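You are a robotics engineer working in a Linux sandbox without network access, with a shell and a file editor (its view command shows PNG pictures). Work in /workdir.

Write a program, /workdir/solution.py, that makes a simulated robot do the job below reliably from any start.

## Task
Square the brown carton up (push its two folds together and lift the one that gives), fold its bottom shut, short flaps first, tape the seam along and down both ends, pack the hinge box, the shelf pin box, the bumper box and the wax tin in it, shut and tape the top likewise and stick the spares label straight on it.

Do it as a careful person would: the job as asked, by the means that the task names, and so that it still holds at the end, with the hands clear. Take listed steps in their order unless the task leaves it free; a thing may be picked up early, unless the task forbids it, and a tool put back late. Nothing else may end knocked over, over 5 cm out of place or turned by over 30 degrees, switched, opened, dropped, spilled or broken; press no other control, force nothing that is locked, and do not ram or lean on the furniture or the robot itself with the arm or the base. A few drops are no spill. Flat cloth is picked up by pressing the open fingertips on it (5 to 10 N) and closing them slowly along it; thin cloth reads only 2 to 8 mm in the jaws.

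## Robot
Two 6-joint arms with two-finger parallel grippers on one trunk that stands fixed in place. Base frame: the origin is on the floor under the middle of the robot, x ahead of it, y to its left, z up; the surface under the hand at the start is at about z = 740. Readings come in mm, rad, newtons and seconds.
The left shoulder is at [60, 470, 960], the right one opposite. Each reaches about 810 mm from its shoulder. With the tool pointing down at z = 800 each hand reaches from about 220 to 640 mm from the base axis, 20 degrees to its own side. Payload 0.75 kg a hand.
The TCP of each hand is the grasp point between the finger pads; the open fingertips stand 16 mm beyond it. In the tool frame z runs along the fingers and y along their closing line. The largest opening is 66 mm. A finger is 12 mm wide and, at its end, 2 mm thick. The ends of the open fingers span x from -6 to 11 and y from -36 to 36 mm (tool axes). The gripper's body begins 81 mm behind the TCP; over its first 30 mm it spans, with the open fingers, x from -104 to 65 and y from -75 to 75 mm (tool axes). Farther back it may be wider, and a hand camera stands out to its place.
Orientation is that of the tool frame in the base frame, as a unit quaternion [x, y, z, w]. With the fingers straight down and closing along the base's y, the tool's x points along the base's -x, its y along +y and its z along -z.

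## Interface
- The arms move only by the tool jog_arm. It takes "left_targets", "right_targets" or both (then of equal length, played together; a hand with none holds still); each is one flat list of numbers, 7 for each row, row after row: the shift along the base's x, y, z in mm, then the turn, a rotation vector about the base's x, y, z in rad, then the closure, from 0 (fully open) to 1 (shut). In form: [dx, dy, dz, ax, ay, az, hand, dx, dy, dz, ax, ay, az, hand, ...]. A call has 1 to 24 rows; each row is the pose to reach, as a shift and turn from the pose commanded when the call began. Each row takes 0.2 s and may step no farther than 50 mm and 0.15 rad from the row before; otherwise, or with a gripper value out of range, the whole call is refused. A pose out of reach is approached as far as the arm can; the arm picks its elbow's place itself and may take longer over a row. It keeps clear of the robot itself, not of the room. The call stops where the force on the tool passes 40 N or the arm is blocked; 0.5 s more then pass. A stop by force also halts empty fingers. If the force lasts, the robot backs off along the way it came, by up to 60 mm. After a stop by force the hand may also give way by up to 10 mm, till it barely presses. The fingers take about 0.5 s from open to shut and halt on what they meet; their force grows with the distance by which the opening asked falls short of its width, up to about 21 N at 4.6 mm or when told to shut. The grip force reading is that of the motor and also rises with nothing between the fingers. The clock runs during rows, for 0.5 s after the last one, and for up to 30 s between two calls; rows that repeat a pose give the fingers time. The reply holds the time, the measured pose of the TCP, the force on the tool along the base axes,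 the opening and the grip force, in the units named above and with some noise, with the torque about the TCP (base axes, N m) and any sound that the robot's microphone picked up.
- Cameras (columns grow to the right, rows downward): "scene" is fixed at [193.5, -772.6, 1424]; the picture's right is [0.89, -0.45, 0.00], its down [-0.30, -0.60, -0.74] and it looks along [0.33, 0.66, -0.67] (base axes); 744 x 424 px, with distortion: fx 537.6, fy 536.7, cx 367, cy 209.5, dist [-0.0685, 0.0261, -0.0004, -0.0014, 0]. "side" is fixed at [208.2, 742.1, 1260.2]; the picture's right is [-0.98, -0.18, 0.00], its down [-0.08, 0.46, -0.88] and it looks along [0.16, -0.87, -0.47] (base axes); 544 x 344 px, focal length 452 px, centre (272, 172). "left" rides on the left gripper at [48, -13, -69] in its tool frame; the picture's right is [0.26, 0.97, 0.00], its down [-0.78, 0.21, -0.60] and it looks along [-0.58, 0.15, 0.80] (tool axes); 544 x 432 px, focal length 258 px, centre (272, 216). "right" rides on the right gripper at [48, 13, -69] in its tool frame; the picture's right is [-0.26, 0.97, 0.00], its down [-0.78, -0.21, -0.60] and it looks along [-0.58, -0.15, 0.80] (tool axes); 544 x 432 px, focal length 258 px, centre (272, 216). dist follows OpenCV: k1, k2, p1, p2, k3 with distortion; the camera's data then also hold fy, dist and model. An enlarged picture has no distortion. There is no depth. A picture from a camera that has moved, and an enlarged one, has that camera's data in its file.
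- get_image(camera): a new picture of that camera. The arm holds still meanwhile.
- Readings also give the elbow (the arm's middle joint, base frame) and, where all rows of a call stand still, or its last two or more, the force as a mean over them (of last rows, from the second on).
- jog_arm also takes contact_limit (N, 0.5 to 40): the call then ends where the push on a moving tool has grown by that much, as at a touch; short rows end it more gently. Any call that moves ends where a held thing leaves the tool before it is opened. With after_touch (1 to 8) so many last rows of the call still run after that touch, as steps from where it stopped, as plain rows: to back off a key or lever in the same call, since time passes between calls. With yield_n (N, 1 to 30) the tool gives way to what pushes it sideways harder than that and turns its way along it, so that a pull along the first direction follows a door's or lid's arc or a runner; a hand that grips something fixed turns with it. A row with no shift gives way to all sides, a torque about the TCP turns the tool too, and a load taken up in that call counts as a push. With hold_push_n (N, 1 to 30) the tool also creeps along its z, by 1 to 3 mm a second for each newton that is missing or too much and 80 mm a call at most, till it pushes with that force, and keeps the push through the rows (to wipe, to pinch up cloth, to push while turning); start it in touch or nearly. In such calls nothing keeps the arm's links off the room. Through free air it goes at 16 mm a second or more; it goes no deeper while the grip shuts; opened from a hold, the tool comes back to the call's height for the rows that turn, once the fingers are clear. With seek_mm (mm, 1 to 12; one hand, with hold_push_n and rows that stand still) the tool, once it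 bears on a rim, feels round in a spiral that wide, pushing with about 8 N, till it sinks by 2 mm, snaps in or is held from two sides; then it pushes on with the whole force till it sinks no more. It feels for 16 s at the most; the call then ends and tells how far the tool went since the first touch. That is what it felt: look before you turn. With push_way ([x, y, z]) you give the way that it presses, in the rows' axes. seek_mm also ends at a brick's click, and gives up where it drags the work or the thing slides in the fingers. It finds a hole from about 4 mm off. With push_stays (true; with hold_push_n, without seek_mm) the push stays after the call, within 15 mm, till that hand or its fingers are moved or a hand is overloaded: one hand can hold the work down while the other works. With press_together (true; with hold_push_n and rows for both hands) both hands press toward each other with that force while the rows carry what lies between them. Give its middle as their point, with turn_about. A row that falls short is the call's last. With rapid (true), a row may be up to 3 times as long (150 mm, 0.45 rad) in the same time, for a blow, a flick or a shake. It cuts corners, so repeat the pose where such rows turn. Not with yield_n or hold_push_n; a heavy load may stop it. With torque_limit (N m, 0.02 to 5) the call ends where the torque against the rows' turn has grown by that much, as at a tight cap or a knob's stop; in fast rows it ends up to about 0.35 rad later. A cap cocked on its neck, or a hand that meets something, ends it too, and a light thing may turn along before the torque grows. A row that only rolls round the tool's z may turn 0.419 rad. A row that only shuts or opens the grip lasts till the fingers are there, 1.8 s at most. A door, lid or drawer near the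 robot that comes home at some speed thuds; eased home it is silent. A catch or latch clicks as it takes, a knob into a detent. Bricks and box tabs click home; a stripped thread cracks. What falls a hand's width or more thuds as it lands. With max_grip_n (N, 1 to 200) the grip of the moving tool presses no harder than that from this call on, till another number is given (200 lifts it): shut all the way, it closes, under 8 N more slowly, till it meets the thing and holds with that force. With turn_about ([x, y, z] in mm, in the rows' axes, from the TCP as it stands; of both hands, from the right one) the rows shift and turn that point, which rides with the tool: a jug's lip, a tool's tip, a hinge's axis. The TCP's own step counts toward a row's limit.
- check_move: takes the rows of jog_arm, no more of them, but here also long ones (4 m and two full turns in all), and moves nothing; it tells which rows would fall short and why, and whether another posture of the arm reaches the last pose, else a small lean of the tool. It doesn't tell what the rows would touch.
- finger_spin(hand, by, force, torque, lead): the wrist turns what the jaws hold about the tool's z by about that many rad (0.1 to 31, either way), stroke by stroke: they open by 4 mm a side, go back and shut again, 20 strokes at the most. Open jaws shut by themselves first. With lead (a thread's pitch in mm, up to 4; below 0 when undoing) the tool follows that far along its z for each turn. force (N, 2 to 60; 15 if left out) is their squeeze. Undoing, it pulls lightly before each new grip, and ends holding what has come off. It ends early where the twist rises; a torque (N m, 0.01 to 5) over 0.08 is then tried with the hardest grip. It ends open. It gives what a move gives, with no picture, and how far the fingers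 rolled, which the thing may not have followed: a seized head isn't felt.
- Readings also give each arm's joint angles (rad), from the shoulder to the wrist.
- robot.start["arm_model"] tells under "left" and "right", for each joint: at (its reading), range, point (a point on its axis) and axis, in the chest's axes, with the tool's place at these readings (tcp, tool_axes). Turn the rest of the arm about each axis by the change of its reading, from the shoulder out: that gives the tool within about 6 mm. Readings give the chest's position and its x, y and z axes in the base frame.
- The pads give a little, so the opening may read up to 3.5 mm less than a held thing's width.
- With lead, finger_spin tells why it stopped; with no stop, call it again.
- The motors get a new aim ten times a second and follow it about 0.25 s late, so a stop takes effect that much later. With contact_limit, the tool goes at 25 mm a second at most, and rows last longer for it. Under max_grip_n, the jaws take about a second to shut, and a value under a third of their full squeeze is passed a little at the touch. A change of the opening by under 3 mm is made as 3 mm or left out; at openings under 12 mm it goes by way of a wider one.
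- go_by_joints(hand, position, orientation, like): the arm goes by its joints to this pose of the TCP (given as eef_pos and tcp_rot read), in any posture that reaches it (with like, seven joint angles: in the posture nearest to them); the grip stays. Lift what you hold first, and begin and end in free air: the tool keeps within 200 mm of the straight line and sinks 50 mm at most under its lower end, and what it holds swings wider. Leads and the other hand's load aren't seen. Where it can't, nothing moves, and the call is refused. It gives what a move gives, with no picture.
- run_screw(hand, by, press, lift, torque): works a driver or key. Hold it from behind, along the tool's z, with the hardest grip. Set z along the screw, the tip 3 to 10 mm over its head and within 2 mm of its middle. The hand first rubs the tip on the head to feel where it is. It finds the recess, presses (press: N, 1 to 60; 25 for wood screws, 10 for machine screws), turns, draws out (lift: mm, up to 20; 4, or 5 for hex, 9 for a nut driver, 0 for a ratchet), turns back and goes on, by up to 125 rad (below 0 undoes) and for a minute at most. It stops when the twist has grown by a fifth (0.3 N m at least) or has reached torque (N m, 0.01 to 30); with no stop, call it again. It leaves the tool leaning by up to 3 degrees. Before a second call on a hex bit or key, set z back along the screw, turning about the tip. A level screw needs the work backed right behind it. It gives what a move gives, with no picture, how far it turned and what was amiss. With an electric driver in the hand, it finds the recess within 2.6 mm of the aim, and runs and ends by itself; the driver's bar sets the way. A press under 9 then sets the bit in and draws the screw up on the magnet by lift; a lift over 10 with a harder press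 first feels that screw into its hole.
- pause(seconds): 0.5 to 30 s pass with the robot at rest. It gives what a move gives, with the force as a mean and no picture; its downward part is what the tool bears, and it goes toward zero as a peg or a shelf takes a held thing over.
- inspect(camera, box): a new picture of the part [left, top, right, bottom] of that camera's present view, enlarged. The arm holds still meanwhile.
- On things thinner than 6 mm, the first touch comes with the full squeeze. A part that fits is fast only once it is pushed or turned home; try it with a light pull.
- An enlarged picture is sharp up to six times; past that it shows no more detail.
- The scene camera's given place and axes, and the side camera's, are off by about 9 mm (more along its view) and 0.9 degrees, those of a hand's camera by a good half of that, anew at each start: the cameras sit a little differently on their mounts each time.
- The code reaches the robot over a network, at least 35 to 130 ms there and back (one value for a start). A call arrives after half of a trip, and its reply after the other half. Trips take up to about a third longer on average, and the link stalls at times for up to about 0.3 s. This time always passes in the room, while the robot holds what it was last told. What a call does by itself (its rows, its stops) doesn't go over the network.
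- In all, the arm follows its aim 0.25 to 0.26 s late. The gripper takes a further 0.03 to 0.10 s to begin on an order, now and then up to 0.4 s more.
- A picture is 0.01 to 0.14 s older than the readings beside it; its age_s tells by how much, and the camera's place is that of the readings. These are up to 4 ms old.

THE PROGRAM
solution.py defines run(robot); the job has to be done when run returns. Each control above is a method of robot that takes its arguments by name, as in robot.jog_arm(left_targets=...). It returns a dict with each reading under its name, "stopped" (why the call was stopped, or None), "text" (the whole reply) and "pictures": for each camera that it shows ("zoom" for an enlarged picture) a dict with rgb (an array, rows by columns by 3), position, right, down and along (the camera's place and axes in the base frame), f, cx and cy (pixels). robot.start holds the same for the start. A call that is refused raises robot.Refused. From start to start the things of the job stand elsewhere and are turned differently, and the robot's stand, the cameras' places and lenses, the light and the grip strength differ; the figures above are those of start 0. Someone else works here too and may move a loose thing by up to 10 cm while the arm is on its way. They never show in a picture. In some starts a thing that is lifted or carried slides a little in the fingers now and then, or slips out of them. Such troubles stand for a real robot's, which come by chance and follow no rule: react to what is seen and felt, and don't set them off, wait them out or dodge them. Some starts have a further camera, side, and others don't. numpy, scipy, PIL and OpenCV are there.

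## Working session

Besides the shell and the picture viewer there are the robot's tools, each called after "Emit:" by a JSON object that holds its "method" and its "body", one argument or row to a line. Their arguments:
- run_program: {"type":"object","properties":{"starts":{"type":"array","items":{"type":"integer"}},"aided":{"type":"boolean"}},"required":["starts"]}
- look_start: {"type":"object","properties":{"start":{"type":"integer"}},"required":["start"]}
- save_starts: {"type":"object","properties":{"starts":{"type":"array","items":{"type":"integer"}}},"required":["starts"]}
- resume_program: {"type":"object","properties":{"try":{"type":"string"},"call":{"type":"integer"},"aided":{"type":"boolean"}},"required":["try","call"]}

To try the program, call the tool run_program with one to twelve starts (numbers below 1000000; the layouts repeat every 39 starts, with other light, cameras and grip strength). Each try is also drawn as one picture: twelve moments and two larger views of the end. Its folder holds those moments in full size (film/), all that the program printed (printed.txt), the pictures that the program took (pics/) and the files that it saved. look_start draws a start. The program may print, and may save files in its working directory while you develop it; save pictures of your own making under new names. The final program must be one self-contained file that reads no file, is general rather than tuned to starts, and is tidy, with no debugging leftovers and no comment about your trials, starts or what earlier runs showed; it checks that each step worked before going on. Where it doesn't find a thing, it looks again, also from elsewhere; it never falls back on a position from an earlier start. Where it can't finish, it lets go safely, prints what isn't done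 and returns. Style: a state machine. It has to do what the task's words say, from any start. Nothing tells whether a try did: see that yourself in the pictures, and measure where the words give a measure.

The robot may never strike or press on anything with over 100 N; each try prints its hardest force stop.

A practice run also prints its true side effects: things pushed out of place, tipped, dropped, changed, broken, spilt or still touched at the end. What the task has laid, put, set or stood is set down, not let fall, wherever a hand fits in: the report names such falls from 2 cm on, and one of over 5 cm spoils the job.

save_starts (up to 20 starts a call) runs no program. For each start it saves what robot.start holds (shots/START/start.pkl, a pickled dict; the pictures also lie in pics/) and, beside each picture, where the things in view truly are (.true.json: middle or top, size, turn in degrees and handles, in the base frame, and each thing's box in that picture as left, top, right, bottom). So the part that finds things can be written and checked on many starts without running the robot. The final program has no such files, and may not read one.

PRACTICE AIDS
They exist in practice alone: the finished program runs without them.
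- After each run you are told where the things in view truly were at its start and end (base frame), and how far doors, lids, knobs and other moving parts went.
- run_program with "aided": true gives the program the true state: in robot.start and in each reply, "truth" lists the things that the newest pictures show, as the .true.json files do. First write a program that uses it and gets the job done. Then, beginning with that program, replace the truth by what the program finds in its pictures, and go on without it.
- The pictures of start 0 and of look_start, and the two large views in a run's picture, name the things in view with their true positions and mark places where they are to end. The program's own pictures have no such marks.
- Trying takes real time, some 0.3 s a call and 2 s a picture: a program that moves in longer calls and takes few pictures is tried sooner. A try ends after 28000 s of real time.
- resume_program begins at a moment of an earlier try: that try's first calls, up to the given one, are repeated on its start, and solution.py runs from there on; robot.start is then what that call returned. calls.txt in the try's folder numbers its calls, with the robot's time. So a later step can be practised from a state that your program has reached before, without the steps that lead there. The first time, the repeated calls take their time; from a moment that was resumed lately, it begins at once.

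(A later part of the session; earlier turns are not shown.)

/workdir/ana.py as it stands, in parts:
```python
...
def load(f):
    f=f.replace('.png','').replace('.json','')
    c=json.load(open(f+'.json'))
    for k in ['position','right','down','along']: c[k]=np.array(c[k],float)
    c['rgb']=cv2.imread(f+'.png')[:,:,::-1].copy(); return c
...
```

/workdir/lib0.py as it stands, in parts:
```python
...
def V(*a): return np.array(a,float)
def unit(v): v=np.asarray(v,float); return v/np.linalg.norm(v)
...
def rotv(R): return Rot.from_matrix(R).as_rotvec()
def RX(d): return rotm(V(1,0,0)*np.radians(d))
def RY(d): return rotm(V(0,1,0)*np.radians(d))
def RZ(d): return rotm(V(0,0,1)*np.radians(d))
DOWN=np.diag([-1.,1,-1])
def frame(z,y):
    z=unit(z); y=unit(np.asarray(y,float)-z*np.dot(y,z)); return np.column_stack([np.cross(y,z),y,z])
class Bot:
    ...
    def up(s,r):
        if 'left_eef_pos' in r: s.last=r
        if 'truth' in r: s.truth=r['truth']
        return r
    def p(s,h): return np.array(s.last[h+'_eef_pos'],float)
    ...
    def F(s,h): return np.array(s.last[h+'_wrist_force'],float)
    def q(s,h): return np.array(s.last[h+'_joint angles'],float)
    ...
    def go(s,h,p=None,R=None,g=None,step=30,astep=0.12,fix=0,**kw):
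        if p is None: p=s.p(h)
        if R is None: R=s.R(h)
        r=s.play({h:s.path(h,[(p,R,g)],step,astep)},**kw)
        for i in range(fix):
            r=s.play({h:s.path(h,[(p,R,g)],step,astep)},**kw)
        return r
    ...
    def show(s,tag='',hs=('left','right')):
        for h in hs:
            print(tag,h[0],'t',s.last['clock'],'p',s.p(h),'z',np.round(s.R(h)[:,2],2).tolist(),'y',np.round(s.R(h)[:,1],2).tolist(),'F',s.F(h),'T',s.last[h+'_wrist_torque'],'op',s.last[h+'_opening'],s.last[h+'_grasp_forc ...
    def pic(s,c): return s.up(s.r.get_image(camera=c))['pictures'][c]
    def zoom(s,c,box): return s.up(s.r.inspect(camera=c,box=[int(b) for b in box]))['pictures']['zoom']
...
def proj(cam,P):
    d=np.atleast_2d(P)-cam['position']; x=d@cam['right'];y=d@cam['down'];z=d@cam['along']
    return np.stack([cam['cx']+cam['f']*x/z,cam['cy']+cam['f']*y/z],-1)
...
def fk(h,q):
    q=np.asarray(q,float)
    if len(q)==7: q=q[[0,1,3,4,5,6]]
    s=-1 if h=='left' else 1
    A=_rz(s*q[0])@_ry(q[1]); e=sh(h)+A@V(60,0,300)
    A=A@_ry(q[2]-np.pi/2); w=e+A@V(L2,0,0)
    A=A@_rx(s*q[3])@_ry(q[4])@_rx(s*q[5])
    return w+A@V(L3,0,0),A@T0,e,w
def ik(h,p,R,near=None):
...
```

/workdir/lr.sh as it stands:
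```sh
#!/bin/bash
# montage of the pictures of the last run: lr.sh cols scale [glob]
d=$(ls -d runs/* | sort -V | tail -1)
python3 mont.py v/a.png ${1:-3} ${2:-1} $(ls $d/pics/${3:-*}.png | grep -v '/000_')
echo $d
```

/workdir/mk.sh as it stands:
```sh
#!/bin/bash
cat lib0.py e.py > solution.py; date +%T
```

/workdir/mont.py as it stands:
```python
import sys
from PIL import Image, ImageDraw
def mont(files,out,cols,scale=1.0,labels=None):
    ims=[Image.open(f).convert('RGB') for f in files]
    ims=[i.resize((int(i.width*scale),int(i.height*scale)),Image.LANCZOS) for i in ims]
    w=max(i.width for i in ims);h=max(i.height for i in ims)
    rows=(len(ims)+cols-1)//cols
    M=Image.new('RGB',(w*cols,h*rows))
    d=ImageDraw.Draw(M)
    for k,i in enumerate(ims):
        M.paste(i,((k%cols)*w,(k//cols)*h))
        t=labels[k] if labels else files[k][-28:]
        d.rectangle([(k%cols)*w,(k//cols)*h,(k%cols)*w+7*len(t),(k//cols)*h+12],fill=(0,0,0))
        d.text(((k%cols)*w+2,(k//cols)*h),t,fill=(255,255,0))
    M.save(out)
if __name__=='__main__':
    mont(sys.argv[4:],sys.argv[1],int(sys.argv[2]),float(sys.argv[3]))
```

Emit:
{"method": "resume_program", "body": {
  "try": "007_start0",
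  "call": 4,
  "aided": true
}}

```text
start 0: the program ran to its end; ended at 25 s after 13 calls; force stops 1, the hardest at 40 N; side effects: spares left is still touched; spares back is still touched; picture: runs/009_start0/film.png
truly, at the start (base frame, mm): brown carton middle [460.0, -98.0, 742.0], turned -90.0 degrees; hinge box middle [367.0, 90.0, 760.0], turned -70.0 degrees; brown carton inside top [415.0, -98.0, 828.0], turned -90.0 degrees; shelf pin box middle [328.0, 222.0, 755.0], turned 138.0 degrees; bumper box middle [453.0, 215.0, 752.0], turned 140.0 degrees; wax tin middle [465.0, 92.0, 757.0], turned -99.0 degrees; spares label middle [605.0, 142.0, 815.0], turned -90.0 degrees; brown carton back bottom flap middle [366.0, -268.0, 752.0], turned to 0.0 degrees (shut 90.0, open 0.0); brown carton front bottom flap middle [366.0, -98.0, 742.0], turned to 0.0 degrees (shut 90.0, open 0.0); brown carton back wall middle [460.0, -268.0, 752.0], turned to 178.0 degrees (shut 90.0, open 0.0); brown carton left bottom flap middle [370.0, -63.0, 749.0], turned to 0.0 degrees (shut 90.0, open 0.0); brown carton right bottom flap middle [370.0, -303.0, 745.0], turned to -0.0 degrees (shut 90.0, open 0.0); brown carton left wall middle [460.0, -63.0, 749.0], turned to 2.0 degrees (shut 90.0, open 0.0); brown carton right wall middle [460.0, -303.0, 745.0], turned to 2.0 degrees (shut 90.0, open 0.0); brown carton back top flap middle [554.0, -268.0, 752.0], turned to 0.0 degrees (shut 90.0, open 0.0); brown carton front top flap middle [554.0, -98.0, 742.0], turned to 0.0 degrees (shut 90.0, open 0.0)
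truly, at the end (base frame, mm): brown carton middle [509.0, -98.0, 756.0], turned -99.0 degrees; hinge box middle [367.0, 90.0, 760.0], turned -70.0 degrees; brown carton inside top [465.0, -96.0, 843.0], turned -99.0 degrees; shelf pin box middle [328.0, 222.0, 755.0], turned 138.0 degrees; bumper box middle [453.0, 215.0, 752.0], turned 140.0 degrees; wax tin middle [465.0, 92.0, 757.0], turned -99.0 degrees; spares label middle [605.0, 142.0, 815.0], turned -90.0 degrees; brown carton right wall middle [476.0, -300.0, 747.0], turned to 2.0 degrees (shut 90.0, open 0.0); brown carton left wall middle [514.0, -64.0, 765.0], turned to 2.0 degrees (shut 90.0, open 0.0); brown carton left bottom flap middle [425.0, -49.0, 766.0], turned to 0.0 degrees (shut 90.0, open 0.0); brown carton right top flap middle [565.0, -314.0, 746.0], turned to -0.0 degrees (shut 90.0, open 0.0); brown carton back wall middle [482.0, -266.0, 756.0], turned to 178.0 degrees (shut 90.0, open 0.0); brown carton right bottom flap middle [387.0, -286.0, 748.0], turned to 0.0 degrees (shut 90.0, open 0.0); brown carton left top flap middle [603.0, -78.0, 764.0], turned to 0.0 degrees (shut 90.0, open 0.0); red tape gun middle [474.0, -529.0, 769.0], turned 10.0 degrees; brown carton back top flap middle [574.0, -281.0, 755.0], turned to 0.0 degrees (shut 90.0, open 0.0)
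truly, parts that move: brown carton back bottom flap turns from 90 (shut) to 0 (open) degrees: 0 at the start, 0 to 0 on the way, 0 at the end; brown carton front bottom flap turns from 90 (shut) to 0 (open) degrees: 0 at the start, 0 to 0 on the way, 0 at the end; brown carton back wall turns from 90 (shut) to 0 (open) degrees: 178 at the start, 178 to 178 on the way, 178 at the end; brown carton left bottom flap turns from 90 (shut) to 0 (open) degrees: 0 at the start, 0 to 0 on the way, 0 at the end; brown carton right bottom flap turns from 90 (shut) to 0 (open) degrees: -0 at the start, -0 to -0 on the way, 0 at the end; brown carton left wall turns from 90 (shut) to 0 (open) degrees: 2 at the start, 2 to 2.1 on the way, 2 at the end; brown carton right wall turns from 90 (shut) to 0 (open) degrees: 2 at the start, 2 to 2.1 on the way, 2 at the end; brown carton back top flap turns from 90 (shut) to 0 (open) degrees: 0 at the start, 0 to 0 on the way, 0 at the end
4, 0.7, -0.02]
 C[475.0, -103.0, 742.0] yaw-93.0 tilt0 lw=2 rw=2 rtf=-0 bw=178 ltf=0 lBf=0 rBf=-0 btf=0
None 
22 l t 21.0 p [504.1  20.9 761. ] z [0.03, -0.21, -0.98] y [-0.07, 0.97, -0.22] F [-12.8  30.4   8.2] T [0.12, 0.08, -0.24] op 0.0 15.4 q [0.75, 1.22, 0.0, 0.53, 0.14, 1.23, 0.79]
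22 r t 21.0 p [ 470.8 -401.   758.4] z [0.02, 0.14, -0.99] y [0.1, 0.98, 0.14] F [ -7.6 -23.4   4. ] T [0.07, 0.03, -0.2] op 0.0 16.6 q [0.1, 0.56, 0.0, 1.86, 0.22, 0.7, 0.03]
 C[491.0, -104.0, 742.0] yaw-95.0 tilt0 lw=2 rw=2 rtf=-0 bw=178 lBf=0 ltf=0 rBf=-0 btf=0
stopped in row 2 (left hand): the force on the tool passed its limit at 40 N (the readings are from after the stop); the commanded pose is now the measured one 
30 l t 21.9 p [511.1  27.8 760.3] z [0.04, -0.21, -0.98] y [-0.09, 0.97, -0.21] F [ 7.3 -6.8 -1.7] T [0.06, 0.0, -0.01] op 0.0 0.1 q [0.74, 1.22, 0.0, 0.53, 0.13, 1.22, 0.79]
30 r t 21.9 p [ 470.2 -396.8  757.4] z [0.01, 0.14, -0.99] y [0.1, 0.99, 0.14] F [ 0.9  0.4 -0.1] T [-0.01, -0.05, -0.02] op 0.0 16.6 q [0.11, 0.57, 0.0, 1.85, 0.22, 0.7, 0.04]
 C[501.0, -100.0, 742.0] yaw-97.0 tilt0 rw=2 lw=2 lBf=0 rtf=-0 bw=178 rBf=-0 ltf=0 fBf=-0
None
30 l t 23.1 p [518.5  22.5 785.2] z [0.07, -0.23, -0.97] y [-0.09, 0.97, -0.23] F [-18.2  19.5   4.8] T [-0.01, -0.01, -0.08] op 0.0 0.2 q [0.74, 1.21, 0.0, 0.47, 0.13, 1.26, 0.8]
30 r t 23.1 p [ 467.7 -397.   757.6] z [-0.0, 0.13, -0.99] y [0.11, 0.98, 0.13] F [-2.8 -4.5 -2.3] T [0.0, -0.06, -0.01] op 0.0 16.8 q [0.11, 0.57, 0.0, 1.85, 0.2, 0.72, 0.07]
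 C[506.0, -103.0, 756.0] yaw-99.0 tilt4 rw=2 lw=2 lBf=0 rtf=-0 bw=178 rBf=0 ltf=0 btf=0
None
30 l t 23.8 p [520.2  24.9 784.4] z [0.07, -0.22, -0.97] y [-0.09, 0.97, -0.23] F [-17.6  19.8   5.3] T [-0.02, -0.06, -0.08] op 0.0 0.2 q [0.73, 1.21, 0.0, 0.47, 0.12, 1.26, 0.8]
30 r t 23.8 p [ 467.5 -394.3  759. ] z [-0.01, 0.13, -0.99] y [0.12, 0.98, 0.13] F [-0.9 -4.7 -4. ] T [0.0, -0.03, 0.0] op 0.0 16.3 q [0.12, 0.57, 0.0, 1.84, 0.2, 0.73, 0.09]
 C[507.0, -101.0, 756.0] yaw-99.0 tilt4 rw=2 lw=2 lBf=0 rtf=-0 bw=178 rBf=0 ltf=0 btf=0
None
30 l t 24.6 p [522.4  27.2 783.8] z [0.07, -0.22, -0.97] y [-0.1, 0.97, -0.22] F [-5.2 10.6  4.9] T [0.12, 0.17, -0.15] op 0.0 0.1 q [0.73, 1.21, 0.0, 0.47, 0.12, 1.26, 0.81]
30 r t 24.6 p [ 467.7 -391.3  759.6] z [-0.01, 0.13, -0.99] y [0.12, 0.98, 0.13] F [-0.6 -6.  -4.8] T [-0.01, -0.02, 0.0] op 0.0 16.6 q [0.13, 0.57, 0.0, 1.84, 0.19, 0.74, 0.11]
 C[509.0, -98.0, 756.0] yaw-99.0 tilt3 rw=2 lw=2 lBf=0 rtf=-0 bw=178 rBf=0 ltf=0 btf=0
```

```bash
cd /workdir; cat > e.py <<'E'
def run(robot):
    b=Bot(robot)
    log=[]
    cmd={h:[b.p(h),b.R(h)] for h in('left','right')}
    def to(h,p,R,g=1,step=30):
        p0,R0=cmd[h]; w=rotv(R@R0.T); n=max(2,int(np.ceil(max(np.linalg.norm(p-p0)/step,np.linalg.norm(w)/.12))))
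        rows=[]
        for i in list(range(1,n+1))+[n,n]: rows+=[*((p-p0)*i/n),*(w*i/n),g]
        r=b.up(robot.jog_arm(**{h+'_targets':[float(x) for x in rows]})); cmd[h]=[p,R]
        if r['stopped']: print(r['stopped'])
        log.append((h,p,R,b.p(h),b.R(h),b.q(h),b.F(h),np.array(r[h+'_wrist_torque'])))
    h='right'
    R=RX(-10)@RZ(90)@DOWN
    to(h,V(460,-400,900),R,0); to(h,V(460,-405,790),R,0)
    c=b.pic(h); u=proj(c,V(420,-388,748))[0]; b.zoom(h,[u[0]-70,u[1]-55,u[0]+70,u[1]+55])
    to(h,V(300,-420,900),DOWN,0); to(h,V(290,-400,790),RY(-10)@DOWN,0)
    c=b.pic(h); u=proj(c,V(330,-380,748))[0]; b.zoom(h,[u[0]-70,u[1]-55,u[0]+70,u[1]+55])
    for R in (DOWN,RX(25)@RY(-15)@DOWN):
        to(h,V(300,-430,800),R)
        for d in [(0,0,0),(0,0,-10),(0,0,-20),(10,0,-20),(0,0,-20),(-10,0,-20),(0,0,-20),(0,10,-20),(0,20,-20),(0,0,-20),(0,-20,-20),(0,0,-20),(0,0,20)]:
            to(h,V(300,-430,760)+V(*d),R,step=10)
    h='left'
    R=RX(-10)@RZ(-90)@DOWN
    to(h,V(420,40,900),R,0);to(h,V(420,30,815),R,0)
    c=b.pic(h); u=proj(c,V(420,22,745))[0]; b.zoom(h,[u[0]-70,u[1]-55,u[0]+70,u[1]+55])
    pickle.dump(log,open('log.pkl','wb'))
E
./mk.sh
```

```text
05:55:34
```

Emit:
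{"method": "run_program", "body": {
  "starts": [0],
  "aided": true
}}

```text
start 0: the program ran to its end; ended at 57 s after 40 calls; force stops 3, the hardest at 58 N; side effects: none; picture: runs/010_start0/film.png
truly, at the start (base frame, mm): brown carton middle [460.0, -98.0, 742.0], turned -90.0 degrees; hinge box middle [367.0, 90.0, 760.0], turned -70.0 degrees; brown carton inside top [415.0, -98.0, 828.0], turned -90.0 degrees; shelf pin box middle [328.0, 222.0, 755.0], turned 138.0 degrees; bumper box middle [453.0, 215.0, 752.0], turned 140.0 degrees; wax tin middle [465.0, 92.0, 757.0], turned -99.0 degrees; spares label middle [605.0, 142.0, 815.0], turned -90.0 degrees; brown carton back bottom flap middle [366.0, -268.0, 752.0], turned to 0.0 degrees (shut 90.0, open 0.0); brown carton front bottom flap middle [366.0, -98.0, 742.0], turned to 0.0 degrees (shut 90.0, open 0.0); brown carton back wall middle [460.0, -268.0, 752.0], turned to 178.0 degrees (shut 90.0, open 0.0); brown carton left bottom flap middle [370.0, -63.0, 749.0], turned to 0.0 degrees (shut 90.0, open 0.0); brown carton right bottom flap middle [370.0, -303.0, 745.0], turned to -0.0 degrees (shut 90.0, open 0.0); brown carton left wall middle [460.0, -63.0, 749.0], turned to 2.0 degrees (shut 90.0, open 0.0); brown carton right wall middle [460.0, -303.0, 745.0], turned to 2.0 degrees (shut 90.0, open 0.0); brown carton back top flap middle [554.0, -268.0, 752.0], turned to 0.0 degrees (shut 90.0, open 0.0); brown carton front top flap middle [554.0, -98.0, 742.0], turned to 0.0 degrees (shut 90.0, open 0.0)
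truly, at the end (base frame, mm): brown carton middle [460.0, -98.0, 742.0], turned -90.0 degrees; hinge box middle [367.0, 90.0, 760.0], turned -70.0 degrees; brown carton inside top [415.0, -98.0, 828.0], turned -90.0 degrees; shelf pin box middle [328.0, 222.0, 755.0], turned 138.0 degrees; bumper box middle [453.0, 215.0, 752.0], turned 140.0 degrees; wax tin middle [465.0, 92.0, 757.0], turned -99.0 degrees; spares label middle [605.0, 142.0, 815.0], turned -90.0 degrees; brown carton left wall middle [460.0, -63.0, 749.0], turned to 2.0 degrees (shut 90.0, open 0.0); brown carton left bottom flap middle [370.0, -63.0, 749.0], turned to 0.0 degrees (shut 90.0, open 0.0); brown carton front bottom flap middle [366.0, -98.0, 742.0], turned to 0.0 degrees (shut 90.0, open 0.0); brown carton left top flap middle [550.0, -63.0, 749.0], turned to 0.0 degrees (shut 90.0, open 0.0); brown carton right bottom flap middle [370.0, -303.0, 745.0], turned to -0.0 degrees (shut 90.0, open 0.0); brown carton front top flap middle [554.0, -98.0, 742.0], turned to 0.0 degrees (shut 90.0, open 0.0); brown carton back bottom flap middle [366.0, -268.0, 752.0], turned to 0.0 degrees (shut 90.0, open 0.0); red tape gun middle [474.0, -529.0, 769.0], turned 10.0 degrees; brown carton right wall middle [460.0, -303.0, 745.0], turned to 2.0 degrees (shut 90.0, open 0.0)
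truly, parts that move: brown carton back bottom flap turns from 90 (shut) to 0 (open) degrees: 0 at the start, 0 to 0 on the way, 0 at the end; brown carton front bottom flap turns from 90 (shut) to 0 (open) degrees: 0 at the start, 0 to 0 on the way, 0 at the end; brown carton back wall turns from 90 (shut) to 0 (open) degrees: 178 at the start, 178 to 178 on the way, 178 at the end; brown carton left bottom flap turns from 90 (shut) to 0 (open) degrees: 0 at the start, 0 to 0 on the way, 0 at the end; brown carton right bottom flap turns from 90 (shut) to 0 (open) degrees: -0 at the start, -0 to -0 on the way, -0 at the end; brown carton left wall turns from 90 (shut) to 0 (open) degrees: 2 at the start, 2 to 2 on the way, 2 at the end; brown carton right wall turns from 90 (shut) to 0 (open) degrees: 2 at the start, 2 to 2 on the way, 2 at the end; brown carton back top flap turns from 90 (shut) to 0 (open) degrees: 0 at the start, 0 to 0 on the way, 0 at the end
stopped in row 4 (right hand): the force on the tool passed its limit at 55 N (the readings are from after the stop); the commanded pose is now the measured one
stopped in row 4 (right hand): the force on the tool passed its limit at 44 N (the readings are from after the stop); the commanded pose is now the measured one
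stopped in row 3 (right hand): the force on the tool passed its limit at 58 N (the readings are from after the stop); the commanded pose is now the measured one
```

```bash
cd /workdir; ./lr.sh 3 1.0 '*zoom'; ls runs/010_start0; python3 - <<'E'
from lib0 import *
L=pickle.load(open('runs/010_start0/log.pkl','rb'))
for h,pc,Rc,p,R,q,F,T in L:
    qc=ik(h,pc,Rc,q); qm=ik(h,p,R,q)
    J=np.zeros((6,6)); p0,R0,_,_=fk(h,qm)
    for j in range(6):
        d=np.zeros(6);d[j]=1e-5; p1,R1,_,_=fk(h,qm+d); J[:3,j]=(p1-p0)/1e-2; J[3:,j]=rotv(R1@R0.T)/1e-5
    tau=-J.T@np.r_[F,T]
    print(pc,p-pc,F,'dq',np.round((qc-qm)*1000).astype(int),'tau',np.round(tau,2).tolist())
E
```

```text
runs/010_start0
calls.txt
film
film.png
log.pkl
pics
printed.txt
solution.py
[ 460. -400.  900.] [-1.8  2.9  5.3] [0.6 0.8 2. ] dq [  2   0  22 -25 -39  15] tau [-0.17, 0.76, 0.68, -0.11, 0.03, -0.08]
[ 460. -405.  790.] [-0.3  4.8  4.6] [ 0.4 -0.5  1.8] dq [ -2   0  23 -33 -39  32] tau [0.19, 0.66, 0.37, 0.13, -0.09, 0.06]
[ 300. -420.  900.] [ 0.2 -0.2  4. ] [ 5.5  0.6 -1.2] dq [ 10  11   5 -14 -12  26] tau [0.08, 0.09, 1.77, 0.07, 1.18, 0.05]
[ 290. -400.  790.] [ 3.  -1.5  6.6] [ 1.6 -0.2  1.7] dq [ 21  29   1 -51 -11  69] tau [0.17, 0.61, 0.93, 0.04, 0.28, -0.01]
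[ 300. -430.  800.] [-3.5 -0.6  4.9] [-3.2  0.   1.8] dq [ 16  32 -17 -35  -4  47] tau [-0.11, -0.02, -1.09, -0.04, -0.59, -0.02]
[ 300. -430.  760.] [ 1.  -0.7  6.8] [1.1 0.5 3.1] dq [ 11  32  -8 -25  -8  34] tau [-0.06, 0.93, 0.88, -0.05, 0.19, -0.02]
[ 300. -430.  750.] [ 0.6 -0.6  7.7] [ 0.8 -1.   1.9] dq [ 11  36  -9 -28 -13  35] tau [0.23, 0.52, 0.45, 0.13, 0.07, 0.04]
[ 300. -430.  740.] [ 0.6 -2.4 16.9] [-0.5 -0.4  0.1] dq [ 20  75 -14 -34 -46  45] tau [0.05, -0.17, -0.33, 0.05, -0.19, 0.03]
[ 310. -430.  740.] [-3.1 -1.3 16.6] [-6.3  0.7  4.6] dq [ 13  76 -23 -34 -41  43] tau [-0.38, -0.06, -2.37, -0.13, -1.19, -0.04]
[ 300. -430.  740.] [ 6.5 -1.7 16.7] [ 6.4 -0.3 -0.8] dq [ 20  69  -2 -35 -37  51] tau [0.2, 1.03, 2.87, 0.18, 1.21, 0.12]
[ 290. -430.  740.] [ 9.1 -1.8 16.7] [ 6.3 -0.2  1.3] dq [ 24  70   2 -40 -36  58] tau [0.16, 1.53, 3.08, 0.19, 1.21, 0.13]
[ 300. -430.  740.] [-0.8 -1.5 16.8] [-3.6 -0.3  1.5] dq [ 16  78 -21 -39 -37  49] tau [-0.06, -0.29, -1.49, -0.01, -0.64, -0.01]
[ 300. -420.  740.] [-0.5 -4.5 16.8] [-4.4 -3.6  7. ] dq [ 27  77 -20 -32 -41  51] tau [0.62, 0.72, -1.57, 0.22, -0.93, 0.04]
[ 300. -410.  740.] [-0.6 -3.8 16.9] [-2.9 -2.2  2.6] dq [ 23  78 -22 -29 -38  46] tau [0.26, 0.01, -1.25, 0.22, -0.6, 0.1]
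[ 300. -430.  740.] [ 2.1  4.8 16.7] [1.  6.  3.7] dq [ -6  72  -7 -43 -44  42] tau [-1.35, 1.22, 1.28, -0.49, 0.27, -0.06]
[ 300. -450.  740.] [ 3.3  4.5 16.6] [1.8 5.6 3.3] dq [ -2  70  -4 -54 -47  56] tau [-1.25, 1.17, 1.36, -0.47, 0.31, -0.07]
[ 300. -430.  740.] [ 1.3 -2.2 16.6] [-1.2 -0.8  0.6] dq [ 20  75 -16 -38 -37  56] tau [0.05, -0.05, -0.49, 0.15, -0.19, 0.1]
[ 300. -430.  780.] [-3.  -2.3 13.4] [ 0.9 -0.7 -4.9] dq [ 19  60  -8 -28 -50  41] tau [0.2, -1.0, -0.33, 0.09, 0.21, 0.0]
[ 300. -430.  800.] [ 3.2  0.6 16.9] [ 3.3 -0.2 -1.2] dq [   9   72    8   92  -43 -113] tau [0.25, 0.19, 1.24, -0.28, 0.45, -0.05]
[ 300. -430.  760.] [ 4.   0.3 18.6] [1.2 0.5 2.7] dq [  11   85   -5  117  -22 -130] tau [-0.08, 0.74, 0.72, -0.18, -0.43, -0.04]
[ 300. -430.  750.] [ 2.8 -0.1 19.4] [0.7 1.  3.3] dq [  14   91  -10  129  -17 -138] tau [-0.24, 0.82, 0.5, -0.08, -0.54, 0.01]
[ 300. -430.  740.] [ 1.1 -1.  20.2] [-9.4 -4.2 22.6] dq [  25   94  -19  130  -18 -125] tau [0.53, 3.09, -2.4, 0.54, -0.9, -0.04]
[ 310. -430.  740.] [-8.9 -0.8 20.3] [-2.  -2.9  8.3] dq [  33  100  -47  114  -21 -110] tau [0.57, 1.47, -0.08, 0.04, -0.15, -0.01]
[ 300. -430.  740.] [-3.1 -1.3 20.7] [4.8 0.3 0.1] dq [  30  100  -33  124  -17 -125] tau [0.2, 0.93, 2.15, -0.51, -0.23, -0.07]
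[ 290. -430.  740.] [-2.5 -1.7 20.7] [ 4.6 -0.8 -0.8] dq [  34  104  -32  129  -15 -131] tau [0.34, 0.74, 2.12, -0.4, 0.01, 0.02]
[ 300. -430.  740.] [-13.4  -1.4  20.3] [-7.1 -1.4  6.2] dq [  45  106  -56  138  -20 -123] tau [0.0, -0.07, -2.71, 0.55, -0.1, -0.01]
[ 300. -420.  740.] [-13.1 -11.1  20.4] [-16.  -15.8  21. ] dq [  78  114  -60  149   -4 -124] tau [2.65, 1.73, -4.4, 0.93, 1.64, 0.13]
[ 300. -410.  740.] [-13.5 -20.3  20.6] [-1.   0.1  2.3] dq [ 112  122  -64  170    8 -132] tau [-0.05, 0.28, -0.3, 0.06, -0.1, 0.0]
[ 300. -430.  740.] [-16.6 -19.6  21.2] [-1.8  2.5  1.8] dq [ 124  122  -65  185   -6 -128] tau [-0.58, -0.08, -1.02, 0.21, -0.41, 0.02]
[ 300. -450.  740.] [-15.7 -19.2  21.3] [-3.   2.1  2.1] dq [ 125  117  -55  188  -18 -131] tau [-0.46, -0.26, -1.54, 0.31, -0.31, 0.01]
[ 300. -430.  740.] [-12.2 -22.7  21.1] [ 1.7 -1.3  0.4] dq [ 133  117  -54  183   -9 -130] tau [0.32, 0.5, 1.0, -0.2, -0.01, -0.0]
[ 300. -430.  780.] [-13.8 -21.5  18.9] [ 1.2 -1.9 -5.1] dq [ 127  119  -40  197  -46 -156] tau [0.44, -0.72, 0.21, 0.1, 0.87, 0.05]
[420.  40. 900.] [-2.9  4.6 -2.8] [-6.5  5.9  0. ] dq [  8  -5   0 -19 -27   7] tau [-0.62, -0.66, -2.32, -0.11, -1.85, -0.06]
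[420.  30. 815.] [0.6 4.7 1.3] [-0.3  0.1  1.4] dq [ 12   0   4 -17 -25   7] tau [-0.03, 0.66, 0.25, -0.06, -0.1, -0.07]
```

View /workdir/v/a.png

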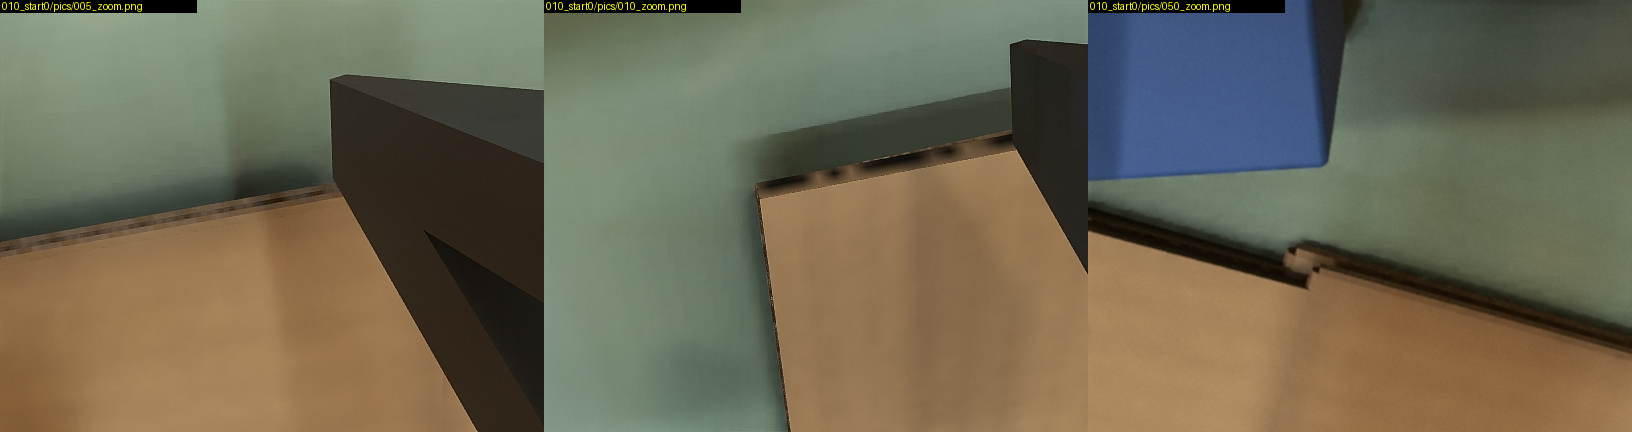

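```bash
cd /workdir; cat > e.py <<'E'
def run(robot):
    b=Bot(robot)
    log=[]
    cmd={h:[b.p(h),DOWN] for h in('left','right')}
    def to(h,p,R,g=1,step=30,tag=0):
        p0,R0=cmd[h]; w=rotv(R@R0.T); n=max(1,int(np.ceil(max(np.linalg.norm(p-p0)/step,np.linalg.norm(w)/.12))))
        rows=[]
        for i in list(range(1,n+1))+[n,n]: rows+=[*((p-p0)*i/n),*(w*i/n),g]
        r=b.up(robot.jog_arm(**{h+'_targets':[float(x) for x in rows]})); cmd[h]=[p,R]
        if r['stopped']: print(r['stopped']); cmd[h]=[b.p(h),b.R(h)]
        log.append((h,p,R,b.p(h),b.R(h),b.q(h),b.F(h),np.array(r[h+'_wrist_torque']),tag))
    h='right'
    for P,R in ((V(600,-420,760),RY(-15)@DOWN),(V(290,-250,760),DOWN)):
        to(h,P+V(0,0,90),R); to(h,P+V(0,0,10),R)
        P=P+V(0,0,10)
        while b.F(h)[2]<14 and P[2]>725:
            P=P-V(0,0,2.5); to(h,P,R,tag=1)
        for d in [(0,8,0),(0,16,0),(0,8,0),(0,0,0),(0,-8,0),(0,-16,0),(0,0,0),(4,0,0),(8,0,0),(0,0,0),(-4,0,0),(-8,0,0),(0,0,0)]:
            to(h,P+V(*d),R,step=10,tag=2)
        to(h,P+V(0,0,100),R)
    pickle.dump(log,open('log.pkl','wb'))
E
./mk.sh; cat > idn.py <<'E'
from lib0 import *
import sys
L=pickle.load(open(sys.argv[1],'rb'))
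for h,pc,Rc,p,R,q,F,T,tag in L:
    qc=ik(h,pc,Rc,q); qm=ik(h,p,R,q)
    J=np.zeros((6,6)); p0,R0,_,_=fk(h,qm)
    for j in range(6):
        d=np.zeros(6);d[j]=1e-5; p1,R1,_,_=fk(h,qm+d); J[:3,j]=(p1-p0)/1e-2; J[3:,j]=rotv(R1@R0.T)/1e-5
    tau=-J.T@np.r_[F,T]
    print(pc,p-pc,F,'dq',np.round((qc-qm)*1000).astype(int),'tau',np.round(tau,1).tolist())
E
```

```text
05:58:05
```

Emit:
{"method": "run_program", "body": {
  "starts": [0]
}}

```text
start 0: the program ran to its end; ended at 65 s after 50 calls; force stops 0; side effects: none; picture: runs/011_start0/film.png
truly, at the start (base frame, mm): brown carton middle [460.0, -98.0, 742.0], turned -90.0 degrees; hinge box middle [367.0, 90.0, 760.0], turned -70.0 degrees; brown carton inside top [415.0, -98.0, 828.0], turned -90.0 degrees; shelf pin box middle [328.0, 222.0, 755.0], turned 138.0 degrees; bumper box middle [453.0, 215.0, 752.0], turned 140.0 degrees; wax tin middle [465.0, 92.0, 757.0], turned -99.0 degrees; spares label middle [605.0, 142.0, 815.0], turned -90.0 degrees; brown carton back bottom flap middle [366.0, -268.0, 752.0], turned to 0.0 degrees (shut 90.0, open 0.0); brown carton front bottom flap middle [366.0, -98.0, 742.0], turned to 0.0 degrees (shut 90.0, open 0.0); brown carton back wall middle [460.0, -268.0, 752.0], turned to 178.0 degrees (shut 90.0, open 0.0); brown carton left bottom flap middle [370.0, -63.0, 749.0], turned to 0.0 degrees (shut 90.0, open 0.0); brown carton right bottom flap middle [370.0, -303.0, 745.0], turned to -0.0 degrees (shut 90.0, open 0.0); brown carton left wall middle [460.0, -63.0, 749.0], turned to 2.0 degrees (shut 90.0, open 0.0); brown carton right wall middle [460.0, -303.0, 745.0], turned to 2.0 degrees (shut 90.0, open 0.0); brown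 carton back top flap middle [554.0, -268.0, 752.0], turned to 0.0 degrees (shut 90.0, open 0.0); brown carton front top flap middle [554.0, -98.0, 742.0], turned to 0.0 degrees (shut 90.0, open 0.0)
truly, at the end (base frame, mm): brown carton middle [460.0, -98.0, 742.0], turned -90.0 degrees; hinge box middle [367.0, 90.0, 760.0], turned -70.0 degrees; brown carton inside top [415.0, -98.0, 828.0], turned -90.0 degrees; shelf pin box middle [328.0, 222.0, 755.0], turned 138.0 degrees; bumper box middle [453.0, 215.0, 752.0], turned 140.0 degrees; wax tin middle [465.0, 92.0, 757.0], turned -99.0 degrees; spares label middle [605.0, 142.0, 815.0], turned -90.0 degrees; brown carton back bottom flap middle [366.0, -268.0, 752.0], turned to 0.0 degrees (shut 90.0, open 0.0); brown carton right bottom flap middle [370.0, -303.0, 745.0], turned to -0.0 degrees (shut 90.0, open 0.0); brown carton back wall middle [460.0, -268.0, 752.0], turned to 178.0 degrees (shut 90.0, open 0.0); brown carton front bottom flap middle [366.0, -98.0, 742.0], turned to 0.0 degrees (shut 90.0, open 0.0); brown carton right wall middle [460.0, -303.0, 745.0], turned to 2.0 degrees (shut 90.0, open 0.0); brown carton left bottom flap middle [370.0, -63.0, 749.0], turned to 0.0 degrees (shut 90.0, open 0.0); brown carton left wall middle [460.0, -63.0, 749.0], turned to 2.0 degrees (shut 90.0, open 0.0); brown carton back top flap middle [554.0, -268.0, 752.0], turned to 0.0 degrees (shut 90.0, open 0.0); brown carton right top flap middle [550.0, -303.0, 745.0], turned to -0.0 degrees (shut 90.0, open 0.0)
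truly, parts that move: brown carton back bottom flap turns from 90 (shut) to 0 (open) degrees: 0 at the start, 0 to 0 on the way, 0 at the end; brown carton front bottom flap turns from 90 (shut) to 0 (open) degrees: 0 at the start, 0 to 0 on the way, 0 at the end; brown carton back wall turns from 90 (shut) to 0 (open) degrees: 178 at the start, 178 to 178 on the way, 178 at the end; brown carton left bottom flap turns from 90 (shut) to 0 (open) degrees: 0 at the start, 0 to 0 on the way, 0 at the end; brown carton right bottom flap turns from 90 (shut) to 0 (open) degrees: -0 at the start, -0 to -0 on the way, -0 at the end; brown carton left wall turns from 90 (shut) to 0 (open) degrees: 2 at the start, 2 to 2 on the way, 2 at the end; brown carton right wall turns from 90 (shut) to 0 (open) degrees: 2 at the start, 2 to 2 on the way, 2 at the end; brown carton back top flap turns from 90 (shut) to 0 (open) degrees: 0 at the start, 0 to 0 on the way, 0 at the end
```

```bash
cd /workdir; python3 idn.py runs/011_start0/log.pkl
```

```text
[ 600. -420.  850.] [-5.9  0.2 -1. ] [-7.3 -0.3  0.5] dq [ -1   5  -8  -4 -20   6] tau [-0.2, -0.5, -2.2, -0.0, -1.4, -0.0]
[ 600. -420.  770.] [-1.4  0.7  2.5] [ 0.3 -1.2  1.8] dq [ -1   2   9  -4 -26   9] tau [0.6, 0.9, 0.5, 0.2, -0.0, 0.1]
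[ 600.  -420.   767.5] [-1.5  0.8  2.4] [-0.2 -0.5  2.1] dq [ -1   2   8  -4 -26   9] tau [0.2, 1.0, 0.4, 0.1, -0.1, 0.0]
[ 600. -420.  765.] [-1.7  0.6  1.9] [0.6 0.2 2.1] dq [ -1   2   7  -4 -24   9] tau [-0.1, 1.2, 0.7, 0.0, 0.1, 0.1]
[ 600.  -420.   762.5] [-1.6  0.7  2.2] [0.2 0.2 2.2] dq [ -1   2   8  -4 -25   9] tau [-0.1, 1.1, 0.6, -0.0, 0.0, 0.0]
[ 600. -420.  760.] [-2.5  0.6  1.5] [-1.8 -0.8  2.1] dq [ -1   2   7  -6 -28  12] tau [0.3, 0.6, -0.2, 0.1, -0.4, -0.0]
[ 600.  -420.   757.5] [-2.6  0.6  1.6] [-1.7 -0.1  1.6] dq [ -1   2   6  -6 -27  12] tau [-0.1, 0.4, -0.3, -0.0, -0.3, 0.0]
[ 600. -420.  755.] [-2.5  0.6  2.2] [-1.7  0.3  1.8] dq [ -1   4   5  -5 -26  12] tau [-0.2, 0.5, -0.2, -0.1, -0.3, -0.0]
[ 600.  -420.   752.5] [-2.5  0.6  3.8] [-3.7 -1.3  7. ] dq [ -1   7   4  -5 -29  10] tau [0.5, 2.8, 0.4, 0.1, -0.6, 0.0]
[ 600. -420.  750.] [-2.4  0.5  6.2] [-3.4 -0.3  9.9] dq [ -1  12   4  -6 -34  10] tau [-0.1, 4.4, 1.3, 0.0, -0.5, 0.1]
[ 600.  -420.   747.5] [-2.4  0.5  8.7] [-7.3 -1.7 14.3] dq [ -1  18   2  -2 -35   7] tau [0.6, 5.8, 0.9, 0.1, -1.1, -0.0]
[ 600.  -412.   747.5] [-2.4 -7.6  8.6] [-10.3  -3.8  15.3] dq [ 14  20  -3  -3 -33  13] tau [1.5, 5.8, 0.1, 0.4, -1.6, 0.0]
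[ 600.  -404.   747.5] [ -2.4 -15.7   8.6] [-15.3  -5.   17. ] dq [ 27  23  -8   3 -31  12] tau [1.8, 5.9, -1.1, 0.5, -2.4, 0.1]
[ 600.  -412.   747.5] [-2.4 -7.6  8.6] [-8.3 -3.2 13.9] dq [ 11  20  -2   8 -34   1] tau [1.4, 5.4, 0.4, 0.4, -1.3, -0.0]
[ 600.  -420.   747.5] [-2.3  0.5  8.6] [-6.  -1.2 14.4] dq [ -2  18   3   2 -36   1] tau [0.4, 6.2, 1.5, 0.1, -0.9, -0.0]
[ 600.  -428.   747.5] [-2.2  8.6  8.6] [-5.3  1.5 14.5] dq [-16  16   7  -4 -37   2] tau [-1.0, 6.4, 1.9, -0.3, -0.6, -0.1]
[ 600.  -436.   747.5] [-2.1 16.6  8.6] [-3.9  3.2 13.8] dq [-29  15   8  -9 -36   2] tau [-1.9, 6.4, 2.3, -0.4, -0.3, -0.0]
[ 600.  -420.   747.5] [-2.3  0.5  8.7] [-8.5 -0.8 11.8] dq [  0  19   0  -8 -32  13] tau [-0.1, 4.6, 0.1, 0.1, -1.1, 0.1]
[ 604.  -420.   747.5] [-6.   0.7  8.6] [-18.5  -2.5  15.9] dq [ -1  24 -10  -6 -38  10] tau [0.4, 4.7, -2.5, 0.1, -2.9, 0.0]
[ 608.  -420.   747.5] [-9.7  0.9  8.4] [-24.5  -2.7  21.6] dq [ -3  30 -20  -4 -43   7] tau [0.2, 6.5, -3.2, 0.0, -4.0, 0.0]
[ 600.  -420.   747.5] [-2.2  0.5  8.6] [-4.2  0.3 14.4] dq [  0  18   3  -6 -35  13] tau [-0.4, 6.5, 2.2, -0.0, -0.5, 0.0]
[ 596.  -420.   747.5] [1.4 0.3 8.7] [ 0.4 -0.3 11.5] dq [  0  13  12  -4 -29  12] tau [0.1, 6.1, 3.2, 0.1, 0.4, 0.1]
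[ 592.  -420.   747.5] [5.  0.  8.9] [7.3 0.  6.8] dq [  2  10  14  -5 -13  14] tau [0.3, 5.1, 4.7, 0.2, 1.7, 0.1]
[ 600.  -420.   747.5] [-2.6  0.4  8.8] [-10.   -0.7  10.5] dq [ -1  23  -8  -4 -21  11] tau [-0.1, 3.6, -0.8, -0.0, -1.4, 0.0]
[ 600.  -420.   847.5] [ -8.2  -0.4 -16.2] [ 0.1  0.5 -3.7] dq [  0 -26  -4  -2 -19   5] tau [-0.3, -1.9, -1.0, -0.1, -0.1, -0.0]
[ 290. -250.  850.] [ 0.2 -4.1  1.4] [ 3.   3.3 -1.4] dq [  9   1   5   3 -24  15] tau [-0.2, -0.0, 1.4, 0.0, 0.8, 0.1]
[ 290. -250.  770.] [ 1.9 -1.6  8. ] [0.6 0.4 2.4] dq [  8  23   5   0 -30  16] tau [-0.0, 0.8, 0.6, 0.0, 0.1, 0.0]
[ 290.  -250.   767.5] [ 2.3 -1.3  8.3] [ 0.4 -0.4  2.8] dq [  8  24   4   0 -28  14] tau [0.1, 0.8, 0.4, 0.1, -0.1, 0.1]
[ 290. -250.  765.] [ 0.  -2.3  7.1] [-0.4 -1.4  1.6] dq [  5  22   1   0 -31  11] tau [0.2, 0.4, -0.2, 0.1, -0.2, 0.1]
[ 290.  -250.   762.5] [-0.1 -2.2  6.9] [ 0.2 -0.4  2.2] dq [  5  21   1   0 -31   8] tau [0.1, 0.6, 0.2, 0.1, -0.1, 0.0]
[ 290. -250.  760.] [-0.2 -2.4  7.6] [0.2 0.2 2.8] dq [  5  24   0   0 -32   8] tau [-0.1, 0.8, 0.5, 0.0, -0.0, 0.1]
[ 290.  -250.   757.5] [-0.2 -1.8  7.2] [ 0.2 -0.2  2.4] dq [  4  22   1   0 -32   7] tau [0.0, 0.7, 0.3, 0.1, -0.1, 0.1]
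[ 290. -250.  755.] [ 0.  -1.8  7.1] [0.4 0.5 2.5] dq [  4  22   2   0 -32   8] tau [-0.0, 0.9, 0.6, 0.0, 0.1, 0.0]
[ 290.  -250.   752.5] [-0.5 -1.8  7.6] [-0.4 -0.2  2.3] dq [  3  24   0   0 -32   6] tau [-0.1, 0.6, 0.1, 0.0, -0.2, 0.0]
[ 290. -250.  750.] [-0.7 -2.3  7.2] [ 0.9 -1.4  6.1] dq [  4  23  -1  -2 -32  12] tau [0.5, 1.8, 0.7, 0.2, -0.2, 0.0]
[ 290.  -250.   747.5] [-0.6 -2.3  9.6] [-3.9 -4.7 15.1] dq [  5  31  -1  -2 -39  13] tau [0.2, 3.4, -0.6, 0.1, -1.3, 0.0]
[ 290.  -242.   747.5] [ -0.7 -10.1   9.6] [ -6.8 -12.6  22.2] dq [ 20  35 -12   4 -47  17] tau [1.3, 4.2, -3.1, 0.5, -2.9, 0.1]
[ 290.  -234.   747.5] [ -0.8 -17.8   9.6] [ -8.7 -19.2  28.3] dq [ 33  39 -21  12 -57  18] tau [2.3, 4.8, -5.0, 1.0, -4.3, 0.2]
[ 290.  -242.   747.5] [-0.7 -9.9  9.6] [-3.5 -9.5 23.9] dq [ 18  30  -2   9 -63   6] tau [1.4, 5.1, -1.2, 0.5, -2.6, 0.1]
[ 290.  -250.   747.5] [-0.6 -2.2  9.6] [-1.5 -3.3 18.5] dq [  3  28   4   4 -47   4] tau [0.4, 4.8, 0.8, 0.1, -1.1, 0.0]
[ 290.  -258.   747.5] [-0.5  5.5  9.6] [-1.5  3.4 11.9] dq [-13  25  11  -3 -35   2] tau [-1.1, 3.9, 2.2, -0.4, 0.1, -0.1]
[ 290.  -266.   747.5] [-0.5 13.2  9.6] [0.8 9.8 6.4] dq [-30  22  19  -7 -24  -4] tau [-2.0, 3.5, 4.3, -0.7, 1.5, -0.0]
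[ 290.  -250.   747.5] [-0.6 -2.4  9.6] [-4.2 -4.8 15.9] dq [  5  32  -4  -2 -35  13] tau [0.1, 3.7, -0.6, 0.1, -1.3, 0.1]
[ 294.  -250.   747.5] [-4.5 -2.1  9.6] [-9.5 -5.4 18.5] dq [ -4  33  -7  -2 -42   5] tau [-0.9, 3.7, -2.1, -0.3, -2.2, 0.0]
[ 298.  -250.   747.5] [-8.5 -1.9  9.5] [-11.4  -8.3  22.6] dq [-13  34 -10  -4 -49   1] tau [-0.6, 4.3, -3.1, -0.3, -2.9, -0.0]
[ 290.  -250.   747.5] [-0.5 -2.1  9.6] [-2.9 -3.5 18.9] dq [  4  27   6  -2 -52  16] tau [0.0, 4.7, 0.4, 0.1, -1.3, 0.2]
[ 286.  -250.   747.5] [ 3.4 -2.5  9.6] [ 0.4 -1.6 15.6] dq [ 12  27   7   3 -41  13] tau [0.3, 4.5, 1.7, 0.2, -0.5, 0.1]
[ 282.  -250.   747.5] [ 7.3 -2.8  9.7] [ 4.4 -3.3 13.5] dq [ 21  25  12   6 -37  12] tau [1.6, 4.2, 2.2, 0.6, -0.0, 0.1]
[ 290.  -250.   747.5] [-0.6 -2.5  9.6] [-4.2 -5.4 15.2] dq [  3  32  -4   3 -35   5] tau [0.4, 3.4, -0.9, 0.0, -1.4, -0.0]
[ 290.  -250.   847.5] [-4.6 -5.6 -0.4] [-0.2  0.5 -3.7] dq [  2   0  -2   1 -32   0] tau [-0.1, -1.1, -0.7, -0.0, 0.1, -0.0]
```

```bash
cd /workdir; cat > e.py <<'E'
def run(robot):
    b=Bot(robot)
    cam=robot.start['pictures']['scene']
    b.go('right',V(330,-560,880),DOWN)
    P=V(400,-110,930)
    v=unit(P-cam['position']); z=unit(cam['down']-v*(cam['down']@v))
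    out=[]
    for y,g in ((np.cross(v,z),0),(-v,0),(-v,1),(-np.cross(v,z),1)):
        R=frame(z,y); print(ik('left',P,R))
        b.go('left',P,R,g,fix=1); b.show('',['left'])
        u=proj(cam,P-70*z)[0]
        c=b.zoom('scene',[u[0]-150,max(0,u[1]-85),u[0]+150,u[1]+85]); out.append((c,b.p('left'),b.R('left')))
    pickle.dump(out,open('log.pkl','wb'))
E
./mk.sh
```

```text
06:00:01
```

Emit:
{"method": "run_program", "body": {
  "starts": [0],
  "aided": true
}}

```text
start 0: the program ran to its end; ended at 14 s after 14 calls; force stops 0; side effects: none; picture: runs/012_start0/film.png
truly, at the start (base frame, mm): brown carton middle [460.0, -98.0, 742.0], turned -90.0 degrees; hinge box middle [367.0, 90.0, 760.0], turned -70.0 degrees; brown carton inside top [415.0, -98.0, 828.0], turned -90.0 degrees; shelf pin box middle [328.0, 222.0, 755.0], turned 138.0 degrees; bumper box middle [453.0, 215.0, 752.0], turned 140.0 degrees; wax tin middle [465.0, 92.0, 757.0], turned -99.0 degrees; spares label middle [605.0, 142.0, 815.0], turned -90.0 degrees; brown carton back bottom flap middle [366.0, -268.0, 752.0], turned to 0.0 degrees (shut 90.0, open 0.0); brown carton front bottom flap middle [366.0, -98.0, 742.0], turned to 0.0 degrees (shut 90.0, open 0.0); brown carton back wall middle [460.0, -268.0, 752.0], turned to 178.0 degrees (shut 90.0, open 0.0); brown carton left bottom flap middle [370.0, -63.0, 749.0], turned to 0.0 degrees (shut 90.0, open 0.0); brown carton right bottom flap middle [370.0, -303.0, 745.0], turned to -0.0 degrees (shut 90.0, open 0.0); brown carton left wall middle [460.0, -63.0, 749.0], turned to 2.0 degrees (shut 90.0, open 0.0); brown carton right wall middle [460.0, -303.0, 745.0], turned to 2.0 degrees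 (shut 90.0, open 0.0); brown carton back top flap middle [554.0, -268.0, 752.0], turned to 0.0 degrees (shut 90.0, open 0.0); brown carton front top flap middle [554.0, -98.0, 742.0], turned to 0.0 degrees (shut 90.0, open 0.0)
truly, at the end (base frame, mm): brown carton middle [460.0, -98.0, 742.0], turned -90.0 degrees; hinge box middle [367.0, 90.0, 760.0], turned -70.0 degrees; brown carton inside top [415.0, -98.0, 828.0], turned -90.0 degrees; shelf pin box middle [328.0, 222.0, 755.0], turned 138.0 degrees; bumper box middle [453.0, 215.0, 752.0], turned 140.0 degrees; wax tin middle [465.0, 92.0, 757.0], turned -99.0 degrees; spares label middle [605.0, 142.0, 815.0], turned -90.0 degrees; brown carton left bottom flap middle [370.0, -63.0, 749.0], turned to 0.0 degrees (shut 90.0, open 0.0); brown carton front bottom flap middle [366.0, -98.0, 742.0], turned to 0.0 degrees (shut 90.0, open 0.0); red tape gun middle [474.0, -529.0, 769.0], turned 10.0 degrees; brown carton left wall middle [460.0, -63.0, 749.0], turned to 2.0 degrees (shut 90.0, open 0.0); packing tape roll middle [460.0, -693.0, 764.0], turned 90.0 degrees; brown carton left top flap middle [550.0, -63.0, 749.0], turned to 0.0 degrees (shut 90.0, open 0.0); brown carton front top flap middle [554.0, -98.0, 742.0], turned to 0.0 degrees (shut 90.0, open 0.0); brown carton back bottom flap middle [366.0, -268.0, 752.0], turned to 0.0 degrees (shut 90.0, open 0.0); brown carton back wall middle [460.0, -268.0, 752.0], turned to 178.0 degrees (shut 90.0, open 0.0)
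truly, parts that move: brown carton back bottom flap turns from 90 (shut) to 0 (open) degrees: 0 at the start, 0 to 0 on the way, 0 at the end; brown carton front bottom flap turns from 90 (shut) to 0 (open) degrees: 0 at the start, 0 to 0 on the way, 0 at the end; brown carton back wall turns from 90 (shut) to 0 (open) degrees: 178 at the start, 178 to 178 on the way, 178 at the end; brown carton left bottom flap turns from 90 (shut) to 0 (open) degrees: 0 at the start, 0 to 0 on the way, 0 at the end; brown carton right bottom flap turns from 90 (shut) to 0 (open) degrees: -0 at the start, -0 to -0 on the way, -0 at the end; brown carton left wall turns from 90 (shut) to 0 (open) degrees: 2 at the start, 2 to 2 on the way, 2 at the end; brown carton right wall turns from 90 (shut) to 0 (open) degrees: 2 at the start, 2 to 2 on the way, 2 at the end; brown carton back top flap turns from 90 (shut) to 0 (open) degrees: 0 at the start, 0 to 0 on the way, 0 at the end
None
 l t 6.7 p [367.6 -59.4 947.7] z [-0.28, -0.37, -0.89] y [-0.82, 0.57, 0.02] F [-0.2 -0.8 -0.8] T [0.03, 0.02, -0.14] op 65.9 0.1 q [0.9, 1.09, 0.0, 0.21, 0.47, 1.7, 1.96]
None
 l t 8.5 p [367.8 -59.8 940.8] z [-0.3, -0.37, -0.88] y [-0.9, 0.43, 0.12] F [ 0.2  0.  -0.7] T [0.03, 0.03, -0.09] op 65.9 0.0 q [0.89, 1.1, 0.0, 0.21, 0.48, 1.69, 2.14]
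None
 l t 10.8 p [370.  -61.6 945.4] z [-0.29, -0.39, -0.87] y [-0.94, 0.28, 0.18] F [-1.3  1.1  0.3] T [0.03, -0.07, -0.11] op 0.0 15.8 q [0.89, 1.06, 0.0, 0.3, 0.49, 1.64, 2.28]
None
 l t 14.0 p [369.8 -62.1 944.7] z [-0.3, -0.39, -0.87] y [-0.94, -0.02, 0.33] F [-0.6  0.6  1.7] T [0.08, -0.06, -0.07] op 0.0 15.8 q [0.89, 1.09, 0.0, 0.24, 0.5, 1.66, 2.64]
```

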